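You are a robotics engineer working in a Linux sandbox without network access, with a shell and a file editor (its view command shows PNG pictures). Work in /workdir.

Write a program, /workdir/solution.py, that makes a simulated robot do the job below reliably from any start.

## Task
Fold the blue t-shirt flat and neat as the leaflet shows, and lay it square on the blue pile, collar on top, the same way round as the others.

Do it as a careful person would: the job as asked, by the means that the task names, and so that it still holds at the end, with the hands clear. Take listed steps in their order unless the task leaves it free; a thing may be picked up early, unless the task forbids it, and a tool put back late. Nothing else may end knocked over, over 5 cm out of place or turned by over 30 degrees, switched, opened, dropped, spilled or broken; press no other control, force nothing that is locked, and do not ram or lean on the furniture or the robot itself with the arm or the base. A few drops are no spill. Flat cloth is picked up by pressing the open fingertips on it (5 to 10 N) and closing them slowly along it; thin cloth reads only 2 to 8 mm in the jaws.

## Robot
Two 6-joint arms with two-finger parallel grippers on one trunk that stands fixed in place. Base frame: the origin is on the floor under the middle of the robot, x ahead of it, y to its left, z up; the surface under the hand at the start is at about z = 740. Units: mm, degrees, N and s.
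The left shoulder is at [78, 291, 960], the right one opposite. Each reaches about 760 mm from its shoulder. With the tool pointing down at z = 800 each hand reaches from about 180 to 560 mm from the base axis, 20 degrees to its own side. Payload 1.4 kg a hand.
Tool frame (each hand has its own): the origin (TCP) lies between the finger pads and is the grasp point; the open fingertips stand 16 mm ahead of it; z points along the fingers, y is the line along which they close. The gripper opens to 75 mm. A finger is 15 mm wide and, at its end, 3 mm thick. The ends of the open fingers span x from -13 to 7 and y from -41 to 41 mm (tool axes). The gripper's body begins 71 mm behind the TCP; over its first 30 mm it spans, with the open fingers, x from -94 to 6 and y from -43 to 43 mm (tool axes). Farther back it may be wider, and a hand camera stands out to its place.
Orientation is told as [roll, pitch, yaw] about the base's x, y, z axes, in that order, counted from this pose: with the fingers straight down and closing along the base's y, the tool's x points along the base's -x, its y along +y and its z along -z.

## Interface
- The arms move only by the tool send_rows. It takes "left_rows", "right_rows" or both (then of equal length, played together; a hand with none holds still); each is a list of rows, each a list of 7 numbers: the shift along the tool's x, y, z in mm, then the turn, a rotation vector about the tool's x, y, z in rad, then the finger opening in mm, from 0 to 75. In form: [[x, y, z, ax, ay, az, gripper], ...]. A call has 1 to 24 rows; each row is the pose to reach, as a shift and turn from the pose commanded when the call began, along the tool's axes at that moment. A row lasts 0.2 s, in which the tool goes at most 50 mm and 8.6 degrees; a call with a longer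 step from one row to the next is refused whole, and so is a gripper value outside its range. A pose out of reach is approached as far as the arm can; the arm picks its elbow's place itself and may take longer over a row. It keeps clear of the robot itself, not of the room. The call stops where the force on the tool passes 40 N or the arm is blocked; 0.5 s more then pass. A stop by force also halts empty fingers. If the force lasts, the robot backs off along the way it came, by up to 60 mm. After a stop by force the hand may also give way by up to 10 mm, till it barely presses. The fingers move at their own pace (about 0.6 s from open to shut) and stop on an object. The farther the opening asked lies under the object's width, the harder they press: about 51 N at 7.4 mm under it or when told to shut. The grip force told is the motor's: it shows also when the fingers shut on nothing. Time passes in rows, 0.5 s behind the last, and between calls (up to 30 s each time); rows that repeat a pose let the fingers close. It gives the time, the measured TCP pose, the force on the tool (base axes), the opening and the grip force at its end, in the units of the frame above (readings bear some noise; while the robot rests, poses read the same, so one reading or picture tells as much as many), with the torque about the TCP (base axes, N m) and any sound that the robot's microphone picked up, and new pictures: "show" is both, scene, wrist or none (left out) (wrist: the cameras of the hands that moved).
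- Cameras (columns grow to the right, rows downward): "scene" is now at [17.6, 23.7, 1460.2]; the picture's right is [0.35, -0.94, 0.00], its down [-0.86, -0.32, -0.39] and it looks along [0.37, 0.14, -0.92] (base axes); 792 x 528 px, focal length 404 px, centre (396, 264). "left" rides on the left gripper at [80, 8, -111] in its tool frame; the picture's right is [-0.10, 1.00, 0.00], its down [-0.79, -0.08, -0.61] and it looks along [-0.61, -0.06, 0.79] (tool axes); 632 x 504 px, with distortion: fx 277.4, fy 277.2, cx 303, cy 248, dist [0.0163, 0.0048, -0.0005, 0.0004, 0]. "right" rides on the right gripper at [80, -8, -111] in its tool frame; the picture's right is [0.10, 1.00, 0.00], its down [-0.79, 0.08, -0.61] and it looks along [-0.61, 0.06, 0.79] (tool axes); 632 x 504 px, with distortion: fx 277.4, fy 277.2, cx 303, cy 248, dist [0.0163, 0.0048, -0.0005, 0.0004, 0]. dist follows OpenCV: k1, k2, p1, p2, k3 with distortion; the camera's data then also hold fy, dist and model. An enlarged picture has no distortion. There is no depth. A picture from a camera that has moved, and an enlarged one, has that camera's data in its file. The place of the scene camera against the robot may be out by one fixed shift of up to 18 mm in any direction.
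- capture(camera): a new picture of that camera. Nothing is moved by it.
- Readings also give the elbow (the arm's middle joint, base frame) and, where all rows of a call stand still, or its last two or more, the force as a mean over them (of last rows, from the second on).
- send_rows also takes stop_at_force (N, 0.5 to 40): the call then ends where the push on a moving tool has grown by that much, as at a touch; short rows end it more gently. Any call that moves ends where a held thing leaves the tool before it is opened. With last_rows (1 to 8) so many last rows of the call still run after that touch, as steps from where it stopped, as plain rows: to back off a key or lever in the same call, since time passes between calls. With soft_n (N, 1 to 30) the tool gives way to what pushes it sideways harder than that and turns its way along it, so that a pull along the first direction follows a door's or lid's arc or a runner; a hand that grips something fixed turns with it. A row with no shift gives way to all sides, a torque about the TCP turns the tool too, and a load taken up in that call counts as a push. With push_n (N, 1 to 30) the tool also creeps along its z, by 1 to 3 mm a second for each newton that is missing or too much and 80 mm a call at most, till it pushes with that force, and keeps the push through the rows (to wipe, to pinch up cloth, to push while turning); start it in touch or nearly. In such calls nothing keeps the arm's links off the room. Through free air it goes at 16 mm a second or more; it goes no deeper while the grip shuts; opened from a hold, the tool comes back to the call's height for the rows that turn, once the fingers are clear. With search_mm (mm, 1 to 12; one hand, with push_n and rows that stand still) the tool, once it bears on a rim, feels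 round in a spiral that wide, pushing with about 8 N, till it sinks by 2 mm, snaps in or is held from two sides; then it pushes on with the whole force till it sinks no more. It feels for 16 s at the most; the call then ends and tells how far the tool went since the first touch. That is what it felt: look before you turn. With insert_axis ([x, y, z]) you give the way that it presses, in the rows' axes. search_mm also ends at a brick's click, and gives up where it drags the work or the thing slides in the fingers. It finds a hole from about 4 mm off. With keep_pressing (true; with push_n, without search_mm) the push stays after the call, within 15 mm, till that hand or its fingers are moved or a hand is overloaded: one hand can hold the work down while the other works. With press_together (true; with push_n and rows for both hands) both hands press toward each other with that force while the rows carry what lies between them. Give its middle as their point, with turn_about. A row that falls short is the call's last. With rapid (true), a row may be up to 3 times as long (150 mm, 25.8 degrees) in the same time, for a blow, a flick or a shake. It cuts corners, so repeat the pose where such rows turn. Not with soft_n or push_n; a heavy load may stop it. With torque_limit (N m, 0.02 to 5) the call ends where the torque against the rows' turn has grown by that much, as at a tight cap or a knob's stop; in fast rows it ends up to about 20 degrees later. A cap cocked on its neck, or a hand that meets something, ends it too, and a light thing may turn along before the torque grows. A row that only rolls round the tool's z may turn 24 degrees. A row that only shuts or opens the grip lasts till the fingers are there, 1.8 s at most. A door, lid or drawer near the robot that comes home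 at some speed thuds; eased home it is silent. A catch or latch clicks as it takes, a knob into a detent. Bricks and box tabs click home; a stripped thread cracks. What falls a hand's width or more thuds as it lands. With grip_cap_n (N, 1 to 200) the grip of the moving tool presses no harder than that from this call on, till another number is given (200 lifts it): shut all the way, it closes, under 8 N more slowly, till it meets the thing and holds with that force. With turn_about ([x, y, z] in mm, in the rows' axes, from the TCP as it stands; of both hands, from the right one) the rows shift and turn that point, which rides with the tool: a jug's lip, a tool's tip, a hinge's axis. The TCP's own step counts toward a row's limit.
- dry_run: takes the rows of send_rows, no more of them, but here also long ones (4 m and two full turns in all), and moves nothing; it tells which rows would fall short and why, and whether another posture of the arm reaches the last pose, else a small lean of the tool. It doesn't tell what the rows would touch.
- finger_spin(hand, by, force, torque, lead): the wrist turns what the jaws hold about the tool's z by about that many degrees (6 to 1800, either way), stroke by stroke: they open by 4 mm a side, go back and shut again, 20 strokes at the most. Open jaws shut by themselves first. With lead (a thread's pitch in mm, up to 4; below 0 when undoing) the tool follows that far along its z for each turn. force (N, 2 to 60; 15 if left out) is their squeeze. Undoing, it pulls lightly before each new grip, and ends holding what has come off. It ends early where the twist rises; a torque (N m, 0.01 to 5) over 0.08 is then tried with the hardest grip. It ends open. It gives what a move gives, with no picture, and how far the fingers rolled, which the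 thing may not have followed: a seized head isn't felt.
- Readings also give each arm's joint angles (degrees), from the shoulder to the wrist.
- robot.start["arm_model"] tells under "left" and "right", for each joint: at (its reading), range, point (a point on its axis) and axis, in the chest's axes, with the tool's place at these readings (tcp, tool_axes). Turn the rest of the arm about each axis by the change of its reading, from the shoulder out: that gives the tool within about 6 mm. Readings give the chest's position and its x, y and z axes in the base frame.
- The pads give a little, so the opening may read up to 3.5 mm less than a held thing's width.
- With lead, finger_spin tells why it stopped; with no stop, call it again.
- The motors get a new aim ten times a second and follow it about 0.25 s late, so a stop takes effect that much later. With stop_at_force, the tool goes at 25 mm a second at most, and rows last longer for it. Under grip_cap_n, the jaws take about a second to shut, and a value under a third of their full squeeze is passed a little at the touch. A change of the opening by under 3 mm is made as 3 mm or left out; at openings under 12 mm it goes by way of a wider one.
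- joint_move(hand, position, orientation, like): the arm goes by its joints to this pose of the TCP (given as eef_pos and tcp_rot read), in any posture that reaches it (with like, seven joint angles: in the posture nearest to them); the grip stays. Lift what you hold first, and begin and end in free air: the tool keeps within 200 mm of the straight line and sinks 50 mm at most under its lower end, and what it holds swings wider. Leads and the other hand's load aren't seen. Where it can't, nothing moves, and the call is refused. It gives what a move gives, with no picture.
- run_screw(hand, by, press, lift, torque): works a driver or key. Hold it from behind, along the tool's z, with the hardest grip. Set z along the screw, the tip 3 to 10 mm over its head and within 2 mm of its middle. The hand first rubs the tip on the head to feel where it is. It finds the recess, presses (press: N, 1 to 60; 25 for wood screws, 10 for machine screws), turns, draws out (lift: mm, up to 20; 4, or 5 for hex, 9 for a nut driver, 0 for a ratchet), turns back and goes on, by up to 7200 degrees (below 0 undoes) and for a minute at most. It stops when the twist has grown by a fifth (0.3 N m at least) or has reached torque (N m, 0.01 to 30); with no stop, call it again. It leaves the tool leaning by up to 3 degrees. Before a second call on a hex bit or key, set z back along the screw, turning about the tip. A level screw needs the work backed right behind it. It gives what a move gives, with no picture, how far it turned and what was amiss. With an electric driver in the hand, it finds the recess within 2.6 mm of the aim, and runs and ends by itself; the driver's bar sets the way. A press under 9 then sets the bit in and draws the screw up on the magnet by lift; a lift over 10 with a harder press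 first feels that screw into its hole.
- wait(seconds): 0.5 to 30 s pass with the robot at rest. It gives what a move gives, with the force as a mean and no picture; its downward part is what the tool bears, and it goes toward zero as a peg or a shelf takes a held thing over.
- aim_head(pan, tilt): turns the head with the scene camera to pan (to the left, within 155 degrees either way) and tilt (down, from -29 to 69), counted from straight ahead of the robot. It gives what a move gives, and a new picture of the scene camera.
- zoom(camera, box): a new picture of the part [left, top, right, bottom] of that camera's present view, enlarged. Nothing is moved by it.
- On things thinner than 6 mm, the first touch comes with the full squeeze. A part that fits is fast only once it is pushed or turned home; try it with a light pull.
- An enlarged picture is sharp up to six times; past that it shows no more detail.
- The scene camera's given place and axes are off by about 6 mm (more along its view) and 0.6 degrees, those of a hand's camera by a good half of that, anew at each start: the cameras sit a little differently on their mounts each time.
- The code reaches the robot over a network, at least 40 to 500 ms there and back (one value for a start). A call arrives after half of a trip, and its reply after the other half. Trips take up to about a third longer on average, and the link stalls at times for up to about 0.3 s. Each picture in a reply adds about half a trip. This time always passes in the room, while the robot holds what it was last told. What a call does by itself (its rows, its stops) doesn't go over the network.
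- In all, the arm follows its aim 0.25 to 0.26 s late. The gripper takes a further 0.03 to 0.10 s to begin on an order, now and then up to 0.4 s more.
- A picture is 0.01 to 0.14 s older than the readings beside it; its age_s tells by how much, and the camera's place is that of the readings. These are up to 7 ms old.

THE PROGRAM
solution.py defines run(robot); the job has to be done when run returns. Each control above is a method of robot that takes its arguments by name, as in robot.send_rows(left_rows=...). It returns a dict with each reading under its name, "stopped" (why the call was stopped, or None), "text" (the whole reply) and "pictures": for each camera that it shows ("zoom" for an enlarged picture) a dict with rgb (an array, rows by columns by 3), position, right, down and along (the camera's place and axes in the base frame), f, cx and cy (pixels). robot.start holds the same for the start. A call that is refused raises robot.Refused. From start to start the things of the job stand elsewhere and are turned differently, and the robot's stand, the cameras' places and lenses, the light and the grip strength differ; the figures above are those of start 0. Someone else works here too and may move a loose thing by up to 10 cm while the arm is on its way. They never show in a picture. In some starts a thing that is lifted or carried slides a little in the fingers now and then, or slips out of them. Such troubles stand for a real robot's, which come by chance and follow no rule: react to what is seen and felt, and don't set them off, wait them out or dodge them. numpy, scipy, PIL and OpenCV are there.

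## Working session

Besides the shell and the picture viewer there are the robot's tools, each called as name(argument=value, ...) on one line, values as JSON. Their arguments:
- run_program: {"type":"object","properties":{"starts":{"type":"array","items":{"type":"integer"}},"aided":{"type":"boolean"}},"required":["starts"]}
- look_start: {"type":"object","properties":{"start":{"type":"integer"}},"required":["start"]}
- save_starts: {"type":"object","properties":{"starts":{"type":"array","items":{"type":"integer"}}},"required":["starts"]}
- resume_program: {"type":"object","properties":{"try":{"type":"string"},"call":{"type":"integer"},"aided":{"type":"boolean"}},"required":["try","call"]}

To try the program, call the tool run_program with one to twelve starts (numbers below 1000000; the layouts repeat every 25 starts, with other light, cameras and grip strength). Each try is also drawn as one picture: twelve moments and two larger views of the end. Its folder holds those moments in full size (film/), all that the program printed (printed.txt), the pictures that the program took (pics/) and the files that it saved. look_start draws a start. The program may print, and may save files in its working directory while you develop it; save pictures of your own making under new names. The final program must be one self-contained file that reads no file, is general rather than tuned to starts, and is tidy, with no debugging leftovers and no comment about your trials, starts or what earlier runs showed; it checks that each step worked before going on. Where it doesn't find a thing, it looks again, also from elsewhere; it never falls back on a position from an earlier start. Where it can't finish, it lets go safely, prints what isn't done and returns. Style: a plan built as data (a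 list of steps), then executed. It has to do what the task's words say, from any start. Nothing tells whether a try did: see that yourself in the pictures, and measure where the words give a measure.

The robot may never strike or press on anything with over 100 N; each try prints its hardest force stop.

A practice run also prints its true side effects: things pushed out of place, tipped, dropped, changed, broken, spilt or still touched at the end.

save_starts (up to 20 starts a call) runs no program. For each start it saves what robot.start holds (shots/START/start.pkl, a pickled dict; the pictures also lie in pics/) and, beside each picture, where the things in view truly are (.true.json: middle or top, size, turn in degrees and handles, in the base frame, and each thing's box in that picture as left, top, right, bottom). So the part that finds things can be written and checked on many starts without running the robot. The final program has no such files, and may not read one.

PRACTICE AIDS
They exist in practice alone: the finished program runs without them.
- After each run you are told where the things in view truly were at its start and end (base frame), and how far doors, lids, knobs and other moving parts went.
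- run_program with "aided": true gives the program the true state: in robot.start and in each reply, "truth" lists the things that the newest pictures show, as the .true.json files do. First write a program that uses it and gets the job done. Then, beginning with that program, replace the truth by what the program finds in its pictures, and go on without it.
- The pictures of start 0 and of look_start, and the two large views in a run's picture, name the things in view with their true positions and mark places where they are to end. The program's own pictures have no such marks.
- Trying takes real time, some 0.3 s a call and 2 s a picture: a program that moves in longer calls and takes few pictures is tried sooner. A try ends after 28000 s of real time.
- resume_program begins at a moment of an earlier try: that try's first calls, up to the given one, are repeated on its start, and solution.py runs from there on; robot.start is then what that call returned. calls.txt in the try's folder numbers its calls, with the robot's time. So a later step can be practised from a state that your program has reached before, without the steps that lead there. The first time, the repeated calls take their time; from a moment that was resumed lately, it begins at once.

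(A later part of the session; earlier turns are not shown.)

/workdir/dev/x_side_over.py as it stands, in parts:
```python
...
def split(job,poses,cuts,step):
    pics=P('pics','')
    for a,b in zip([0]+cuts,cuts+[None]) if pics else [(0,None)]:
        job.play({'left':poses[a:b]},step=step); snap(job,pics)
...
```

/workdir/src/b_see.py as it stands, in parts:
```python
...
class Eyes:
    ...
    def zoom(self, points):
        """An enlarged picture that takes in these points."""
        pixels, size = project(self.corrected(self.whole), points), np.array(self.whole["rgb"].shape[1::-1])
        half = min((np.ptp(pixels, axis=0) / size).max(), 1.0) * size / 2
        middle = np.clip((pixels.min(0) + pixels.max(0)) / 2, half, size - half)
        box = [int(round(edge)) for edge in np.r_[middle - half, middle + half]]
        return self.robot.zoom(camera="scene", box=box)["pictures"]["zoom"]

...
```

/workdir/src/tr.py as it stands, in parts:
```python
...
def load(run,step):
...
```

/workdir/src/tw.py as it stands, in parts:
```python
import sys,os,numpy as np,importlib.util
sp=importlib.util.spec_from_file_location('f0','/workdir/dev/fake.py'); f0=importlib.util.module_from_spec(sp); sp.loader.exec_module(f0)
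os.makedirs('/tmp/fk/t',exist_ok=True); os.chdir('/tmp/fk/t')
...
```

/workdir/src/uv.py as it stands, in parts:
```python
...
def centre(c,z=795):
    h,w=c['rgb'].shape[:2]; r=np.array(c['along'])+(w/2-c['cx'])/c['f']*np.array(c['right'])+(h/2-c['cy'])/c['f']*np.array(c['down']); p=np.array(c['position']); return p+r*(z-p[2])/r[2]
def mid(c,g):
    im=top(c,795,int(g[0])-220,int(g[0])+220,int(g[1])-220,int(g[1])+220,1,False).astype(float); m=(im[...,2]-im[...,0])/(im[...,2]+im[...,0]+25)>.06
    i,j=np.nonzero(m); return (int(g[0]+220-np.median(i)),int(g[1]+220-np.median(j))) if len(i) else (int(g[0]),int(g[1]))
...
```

View /workdir/runs/062_start289/film.png

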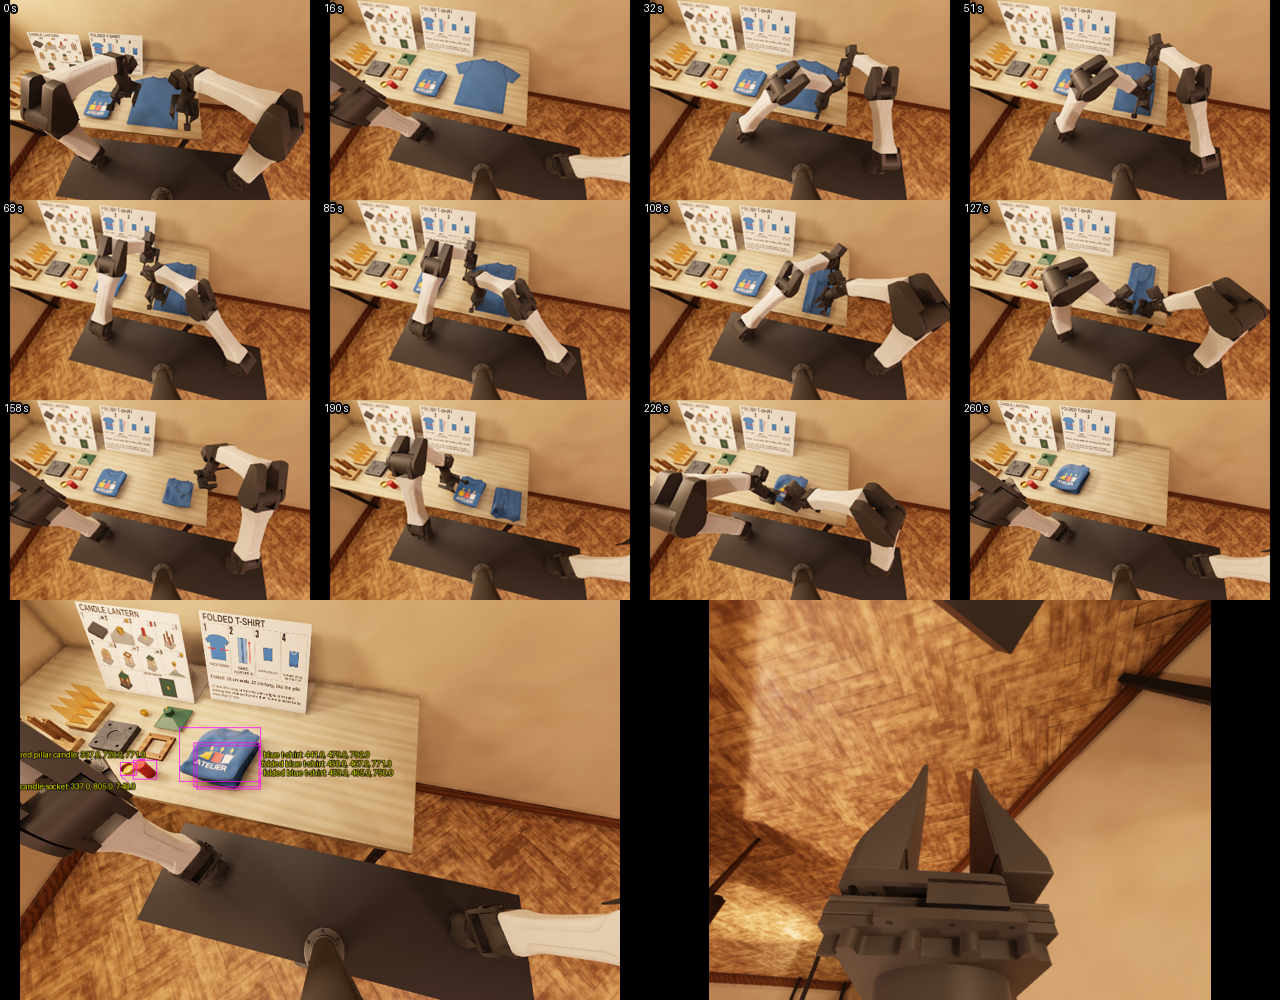

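View /workdir/runs/062_start287/film.png

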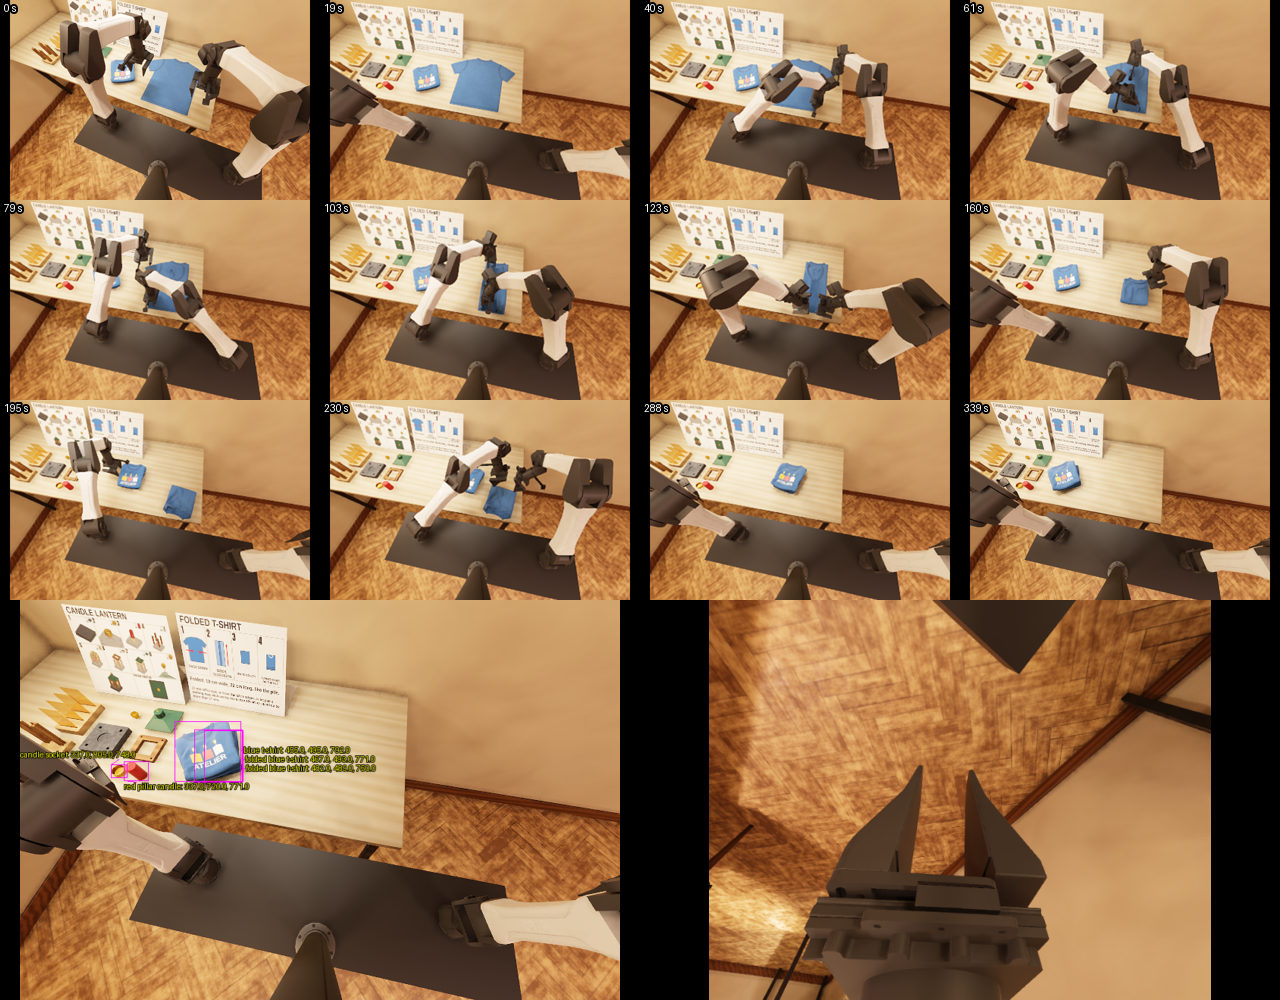

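```bash
cd /workdir; for d in runs/062_*; do echo "$d calls=$(wc -l < $d/calls.txt) $(tail -1 $d/calls.txt | cut -c1-60) | $(cat $d/printed.txt | tr '\n' ' ')"; done; cat src/seq.py
```

```text
runs/062_start268 calls=182 182 314.4 s zoom | The shirt is folded and lies on the pile. 
runs/062_start273 calls=214 214 434.4 s zoom | The shirt is folded and lies on the pile. 
runs/062_start287 calls=165 165 338.8 s zoom | The shirt is folded and lies on the pile. 
runs/062_start288 calls=195 195 317.6 s zoom | The shirt is folded and lies on the pile. 
runs/062_start289 calls=144 144 259.3 s zoom | The shirt is folded and lies on the pile. 
runs/062_start290 calls=164 164 328.7 s zoom | The shirt is folded and lies on the pile. 
runs/062_start291 calls=164 164 262.2 s zoom | The shirt is folded and lies on the pile. 
runs/062_start292 calls=139 139 236.6 s zoom | The shirt is folded and lies on the pile. 
runs/062_start293 calls=185 185 283.9 s zoom | The shirt is folded and lies on the pile. 
runs/062_start294 calls=197 197 314.8 s zoom | The shirt is folded and lies on the pile. 
runs/062_start295 calls=168 168 276.2 s zoom | The shirt is folded and lies on the pile. 
runs/062_start296 calls=179 179 264.4 s zoom | The shirt is folded and lies on the pile. 
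"""seq.py RUN starts first scale: the zooms of unaided tries from the n-th last on"""
from sheet import *
exec(open('uv.py').read().split("s=float")[0].split("import json")[1])
rows=[]; H=150; s=float(sys.argv[4]); N=int(sys.argv[3])
for d in dirs(sys.argv[1],sys.argv[2]):
    ims=[]
    for f in sorted(glob.glob(d+'/pics/*zoom.png'))[-N:]:
        c=load(f); x,y=mid(c,centre(c,770)); im=top(c,790,x-H,x+H,y-H,y+H,s,False); im=(255*(im/255.)**.8).astype(np.uint8)
        cv2.putText(im,d.split('start')[1]+' '+f.split('/')[-1][:3]+f' {x},{y}',(3,14),0,.45,(255,0,0),1); ims.append(im[:int(2*H*s),:int(2*H*s)])
    rows+=[np.hstack(ims[:N//2]),np.hstack(ims[N//2:])]
cv2.imwrite('/workdir/pics/m.png',np.vstack(rows)[:,:,::-1])
```

```bash
cd /workdir/src; for d in ../runs/062_*; do echo $d $(ls $d/pics/*zoom.png | wc -l); done; python3 - <<'EOF'
import sys,glob,cv2,numpy as np
sys.path.insert(0,'/workdir/dev'); from rect import load,top
exec(open('uv.py').read().split("s=float")[0].split("import json")[1])
rows=[];N=18
for st in (268,273,288,290,293,294,296,295):
    d=f'/workdir/runs/062_start{st}'; ims=[]; last=None
    fs=sorted(glob.glob(d+'/pics/*zoom.png'))
    keep=[]
    for f in fs:
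        n=int(f.split('/')[-1][:3])
        if last is None or n-last>5: keep.append(f)
        last=n
    for f in keep[:N]:
        c=load(f); x,y=mid(c,centre(c,760)); H=300
        im=top(c,755,x-H,x+H,y-H,y+H,.26,False); im=(255*(im/255.)**.8).astype(np.uint8)[:155,:155]
        im=np.ascontiguousarray(im); cv2.putText(im,f'{st} '+f.split('/')[-1][:3],(3,12),0,.4,(255,0,0),1); ims.append(im)
    print(st,len(keep))
    rows.append(ims)
n=max(map(len,rows))
cv2.imwrite('/workdir/pics/m.png',np.vstack([np.hstack(r+[r[0]*0]*(n-len(r))) for r in rows])[:,:,::-1])
EOF
```

```text
../runs/062_start268 24
../runs/062_start273 22
../runs/062_start287 26
../runs/062_start288 21
../runs/062_start289 21
../runs/062_start290 22
../runs/062_start291 24
../runs/062_start292 22
../runs/062_start293 24
../runs/062_start294 26
../runs/062_start295 21
../runs/062_start296 21
268 11
273 12
288 12
290 13
293 11
294 14
296 11
295 12
```

View /workdir/pics/m.png

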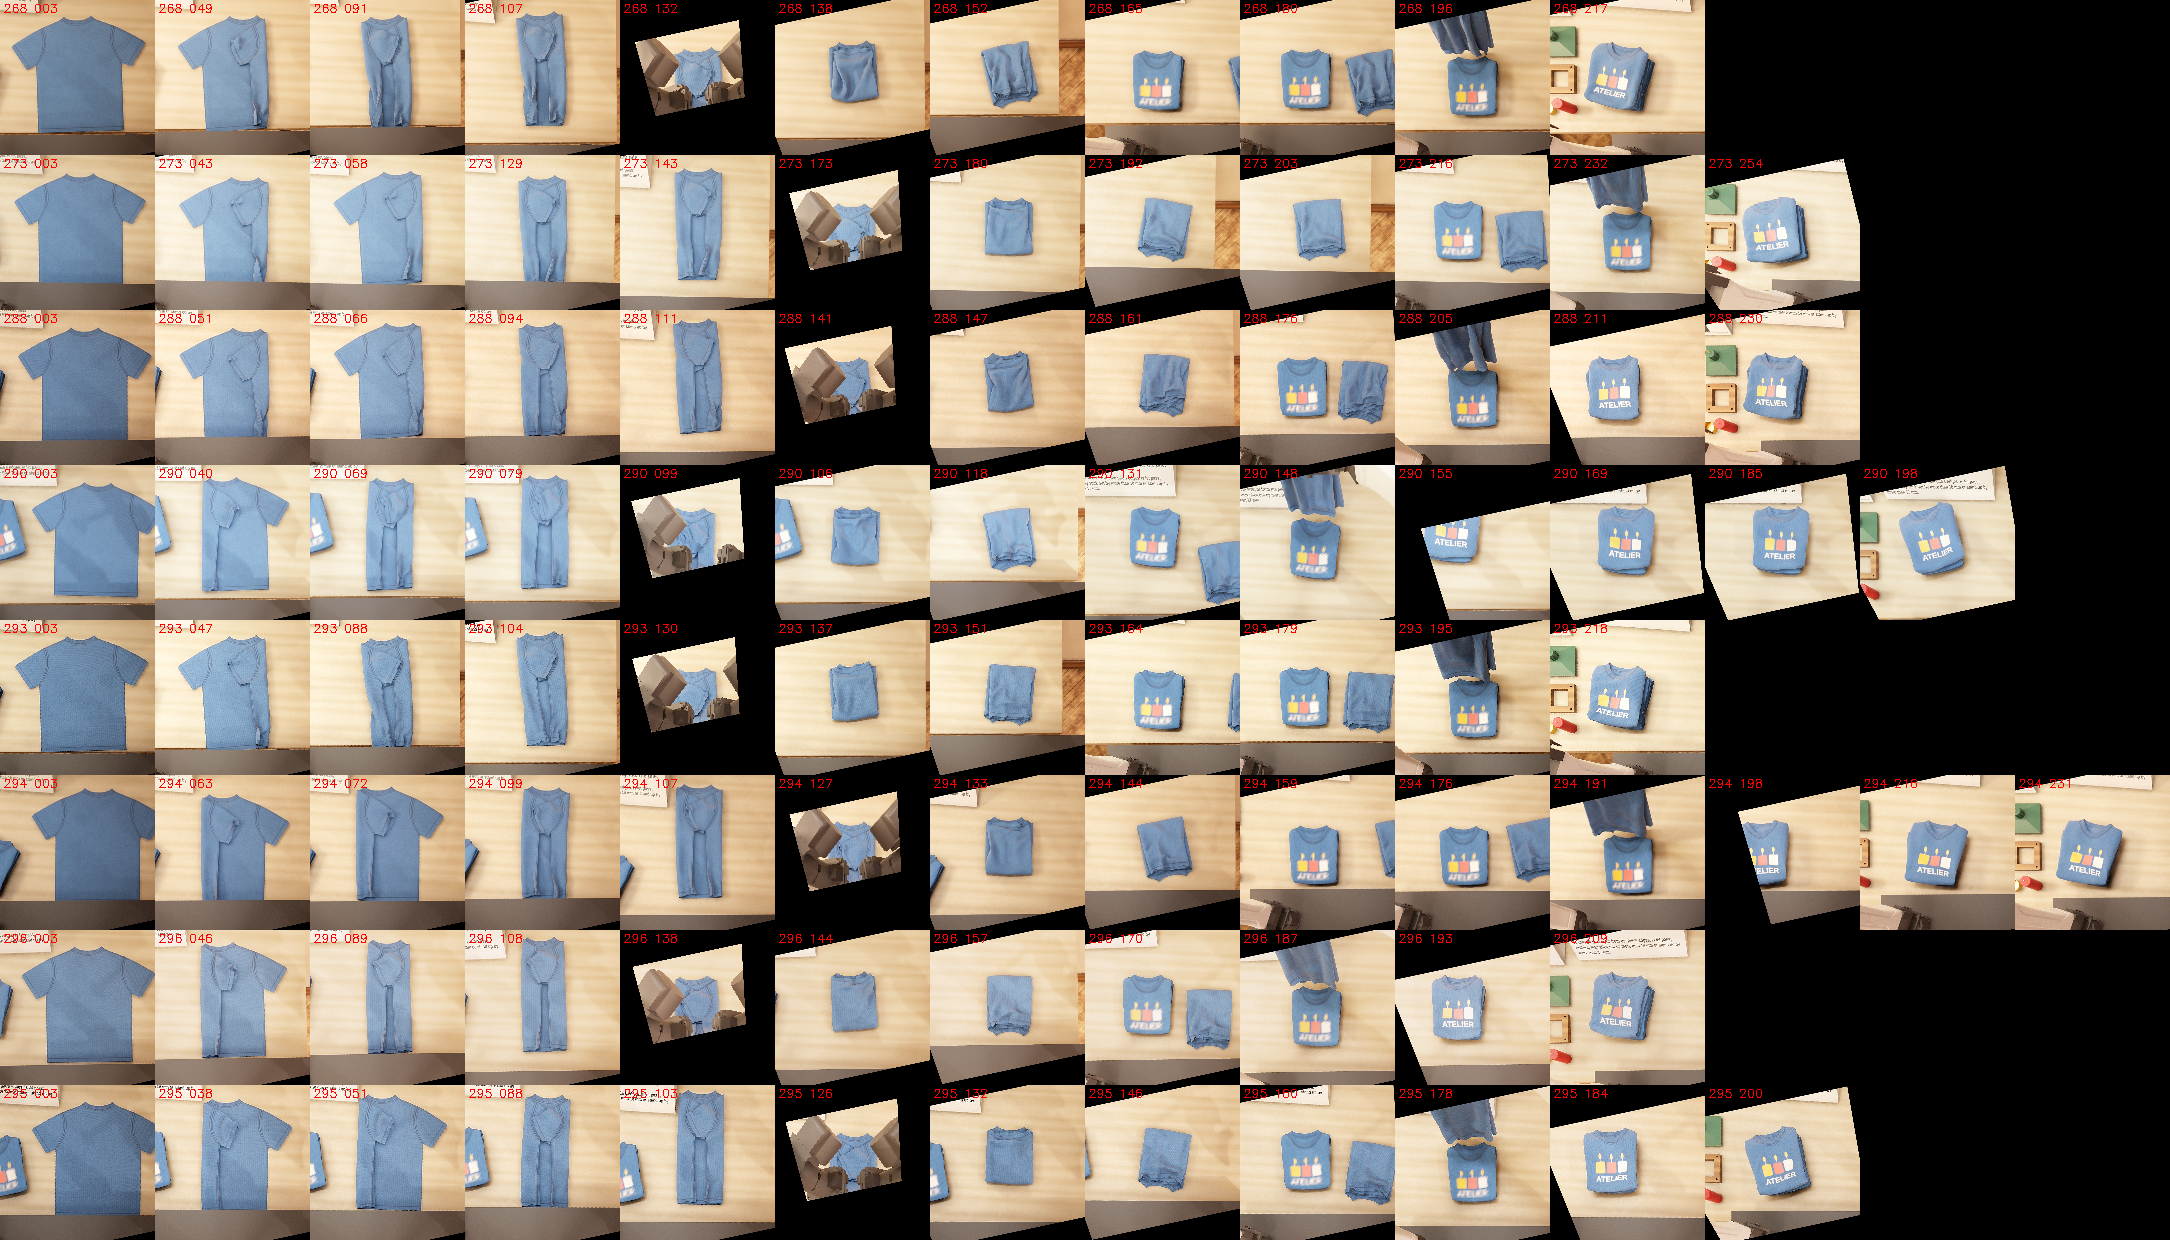

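```bash
cd /workdir; ls runs/062_start273/pics | grep png | sed -n 55,132p | tr '\n' ' '; echo; ls runs/062_start294/pics | grep png | sed -n 1,66p | tr '\n' ' '; echo; sed -n 40,105p runs/062_start273/calls.txt | cut -c1-50 | paste - - - ; python3 - <<'EOF'
import glob,cv2,numpy as np
rows=[]
for st,a,b in ((273,58,129),(294,3,63)):
    fs=[f for f in sorted(glob.glob(f'/workdir/runs/062_start{st}/pics/*.png')) if a<int(f.split('/')[-1][:3])<b]
    fs=fs[::max(1,len(fs)//30)][:36]
    ims=[]
    for f in fs:
        im=cv2.resize(cv2.imread(f),(170,135)); cv2.putText(im,f'{st} '+f.split('/')[-1][:-4],(3,12),0,.4,(0,0,255),1); ims.append(im)
    while len(ims)%12: ims.append(ims[0]*0)
    rows+=[np.hstack(ims[i:i+12]) for i in range(0,len(ims),12)]
cv2.imwrite('/workdir/pics/m.png',np.vstack(rows))
EOF
```

```text
000_left.png 000_right.png 000_scene.png 002_scene.png 003_zoom.png 006_zoom.png 007_zoom.png 009_zoom.png 012_right.png 023_right.png 035_left.png 063_zoom.png 072_zoom.png 075_left.png 083_right.png 099_zoom.png 107_zoom.png 110_left.png 110_right.png 127_zoom.png 133_zoom.png 144_zoom.png 145_zoom.png 147_zoom.png 159_zoom.png 160_zoom.png 163_zoom.png 176_zoom.png 178_left.png 178_right.png 191_zoom.png 198_zoom.png 199_zoom.png 200_zoom.png 201_zoom.png 204_zoom.png 216_zoom.png 218_zoom.png 231_zoom.png 
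40 85.6 s send_rows	41 87.5 s send_rows	42 89.0 s send_rows
43 93.7 s send_rows	44 94.2 s zoom	45 99.8 s send_rows
46 101.3 s send_rows	47 103.2 s send_rows	48 104.4 s send_rows
49 105.7 s send_rows	50 107.0 s send_rows	51 108.3 s send_rows
52 109.5 s send_rows	53 110.8 s send_rows	54 113.7 s send_rows
55 115.2 s send_rows	56 117.1 s send_rows	57 119.1 s send_rows
58 120.4 s send_rows	59 121.6 s send_rows	60 122.9 s send_rows
61 124.3 s send_rows	62 125.5 s send_rows	63 126.8 s send_rows
64 128.0 s send_rows	65 130.9 s send_rows	66 132.3 s send_rows
67 134.3 s send_rows	68 136.2 s send_rows	69 137.4 s send_rows
70 138.7 s send_rows	71 140.0 s send_rows	72 141.2 s send_rows
73 142.5 s send_rows	74 143.8 s send_rows	75 145.0 s send_rows
76 146.4 s send_rows	77 147.6 s send_rows	78 150.5 s send_rows
79 151.9 s send_rows	80 154.0 s send_rows	81 155.2 s send_rows
82 156.5 s send_rows	83 157.9 s send_rows	84 159.1 s send_rows
85 160.4 s send_rows	86 162.2 s send_rows	87 163.6 s send_rows
88 164.9 s send_rows	89 166.5 s send_rows	90 167.7 s send_rows
91 169.1 s send_rows	92 170.5 s send_rows	93 171.7 s send_rows
94 172.9 s send_rows	95 174.1 s send_rows	96 175.4 s send_rows
97 178.3 s send_rows	98 184.4 s send_rows	99 187.1 s send_rows
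100 189.6 s send_rows	101 191.5 s send_rows	102 196.2 s send_rows
103 196.9 s zoom	104 201.9 s send_rows	105 203.4 s send_rows
```

View /workdir/pics/m.png

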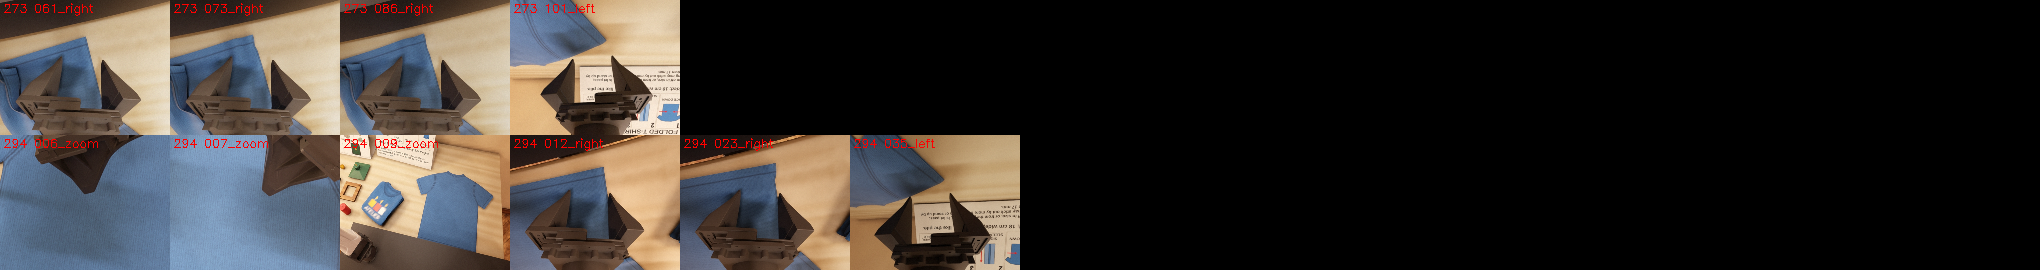

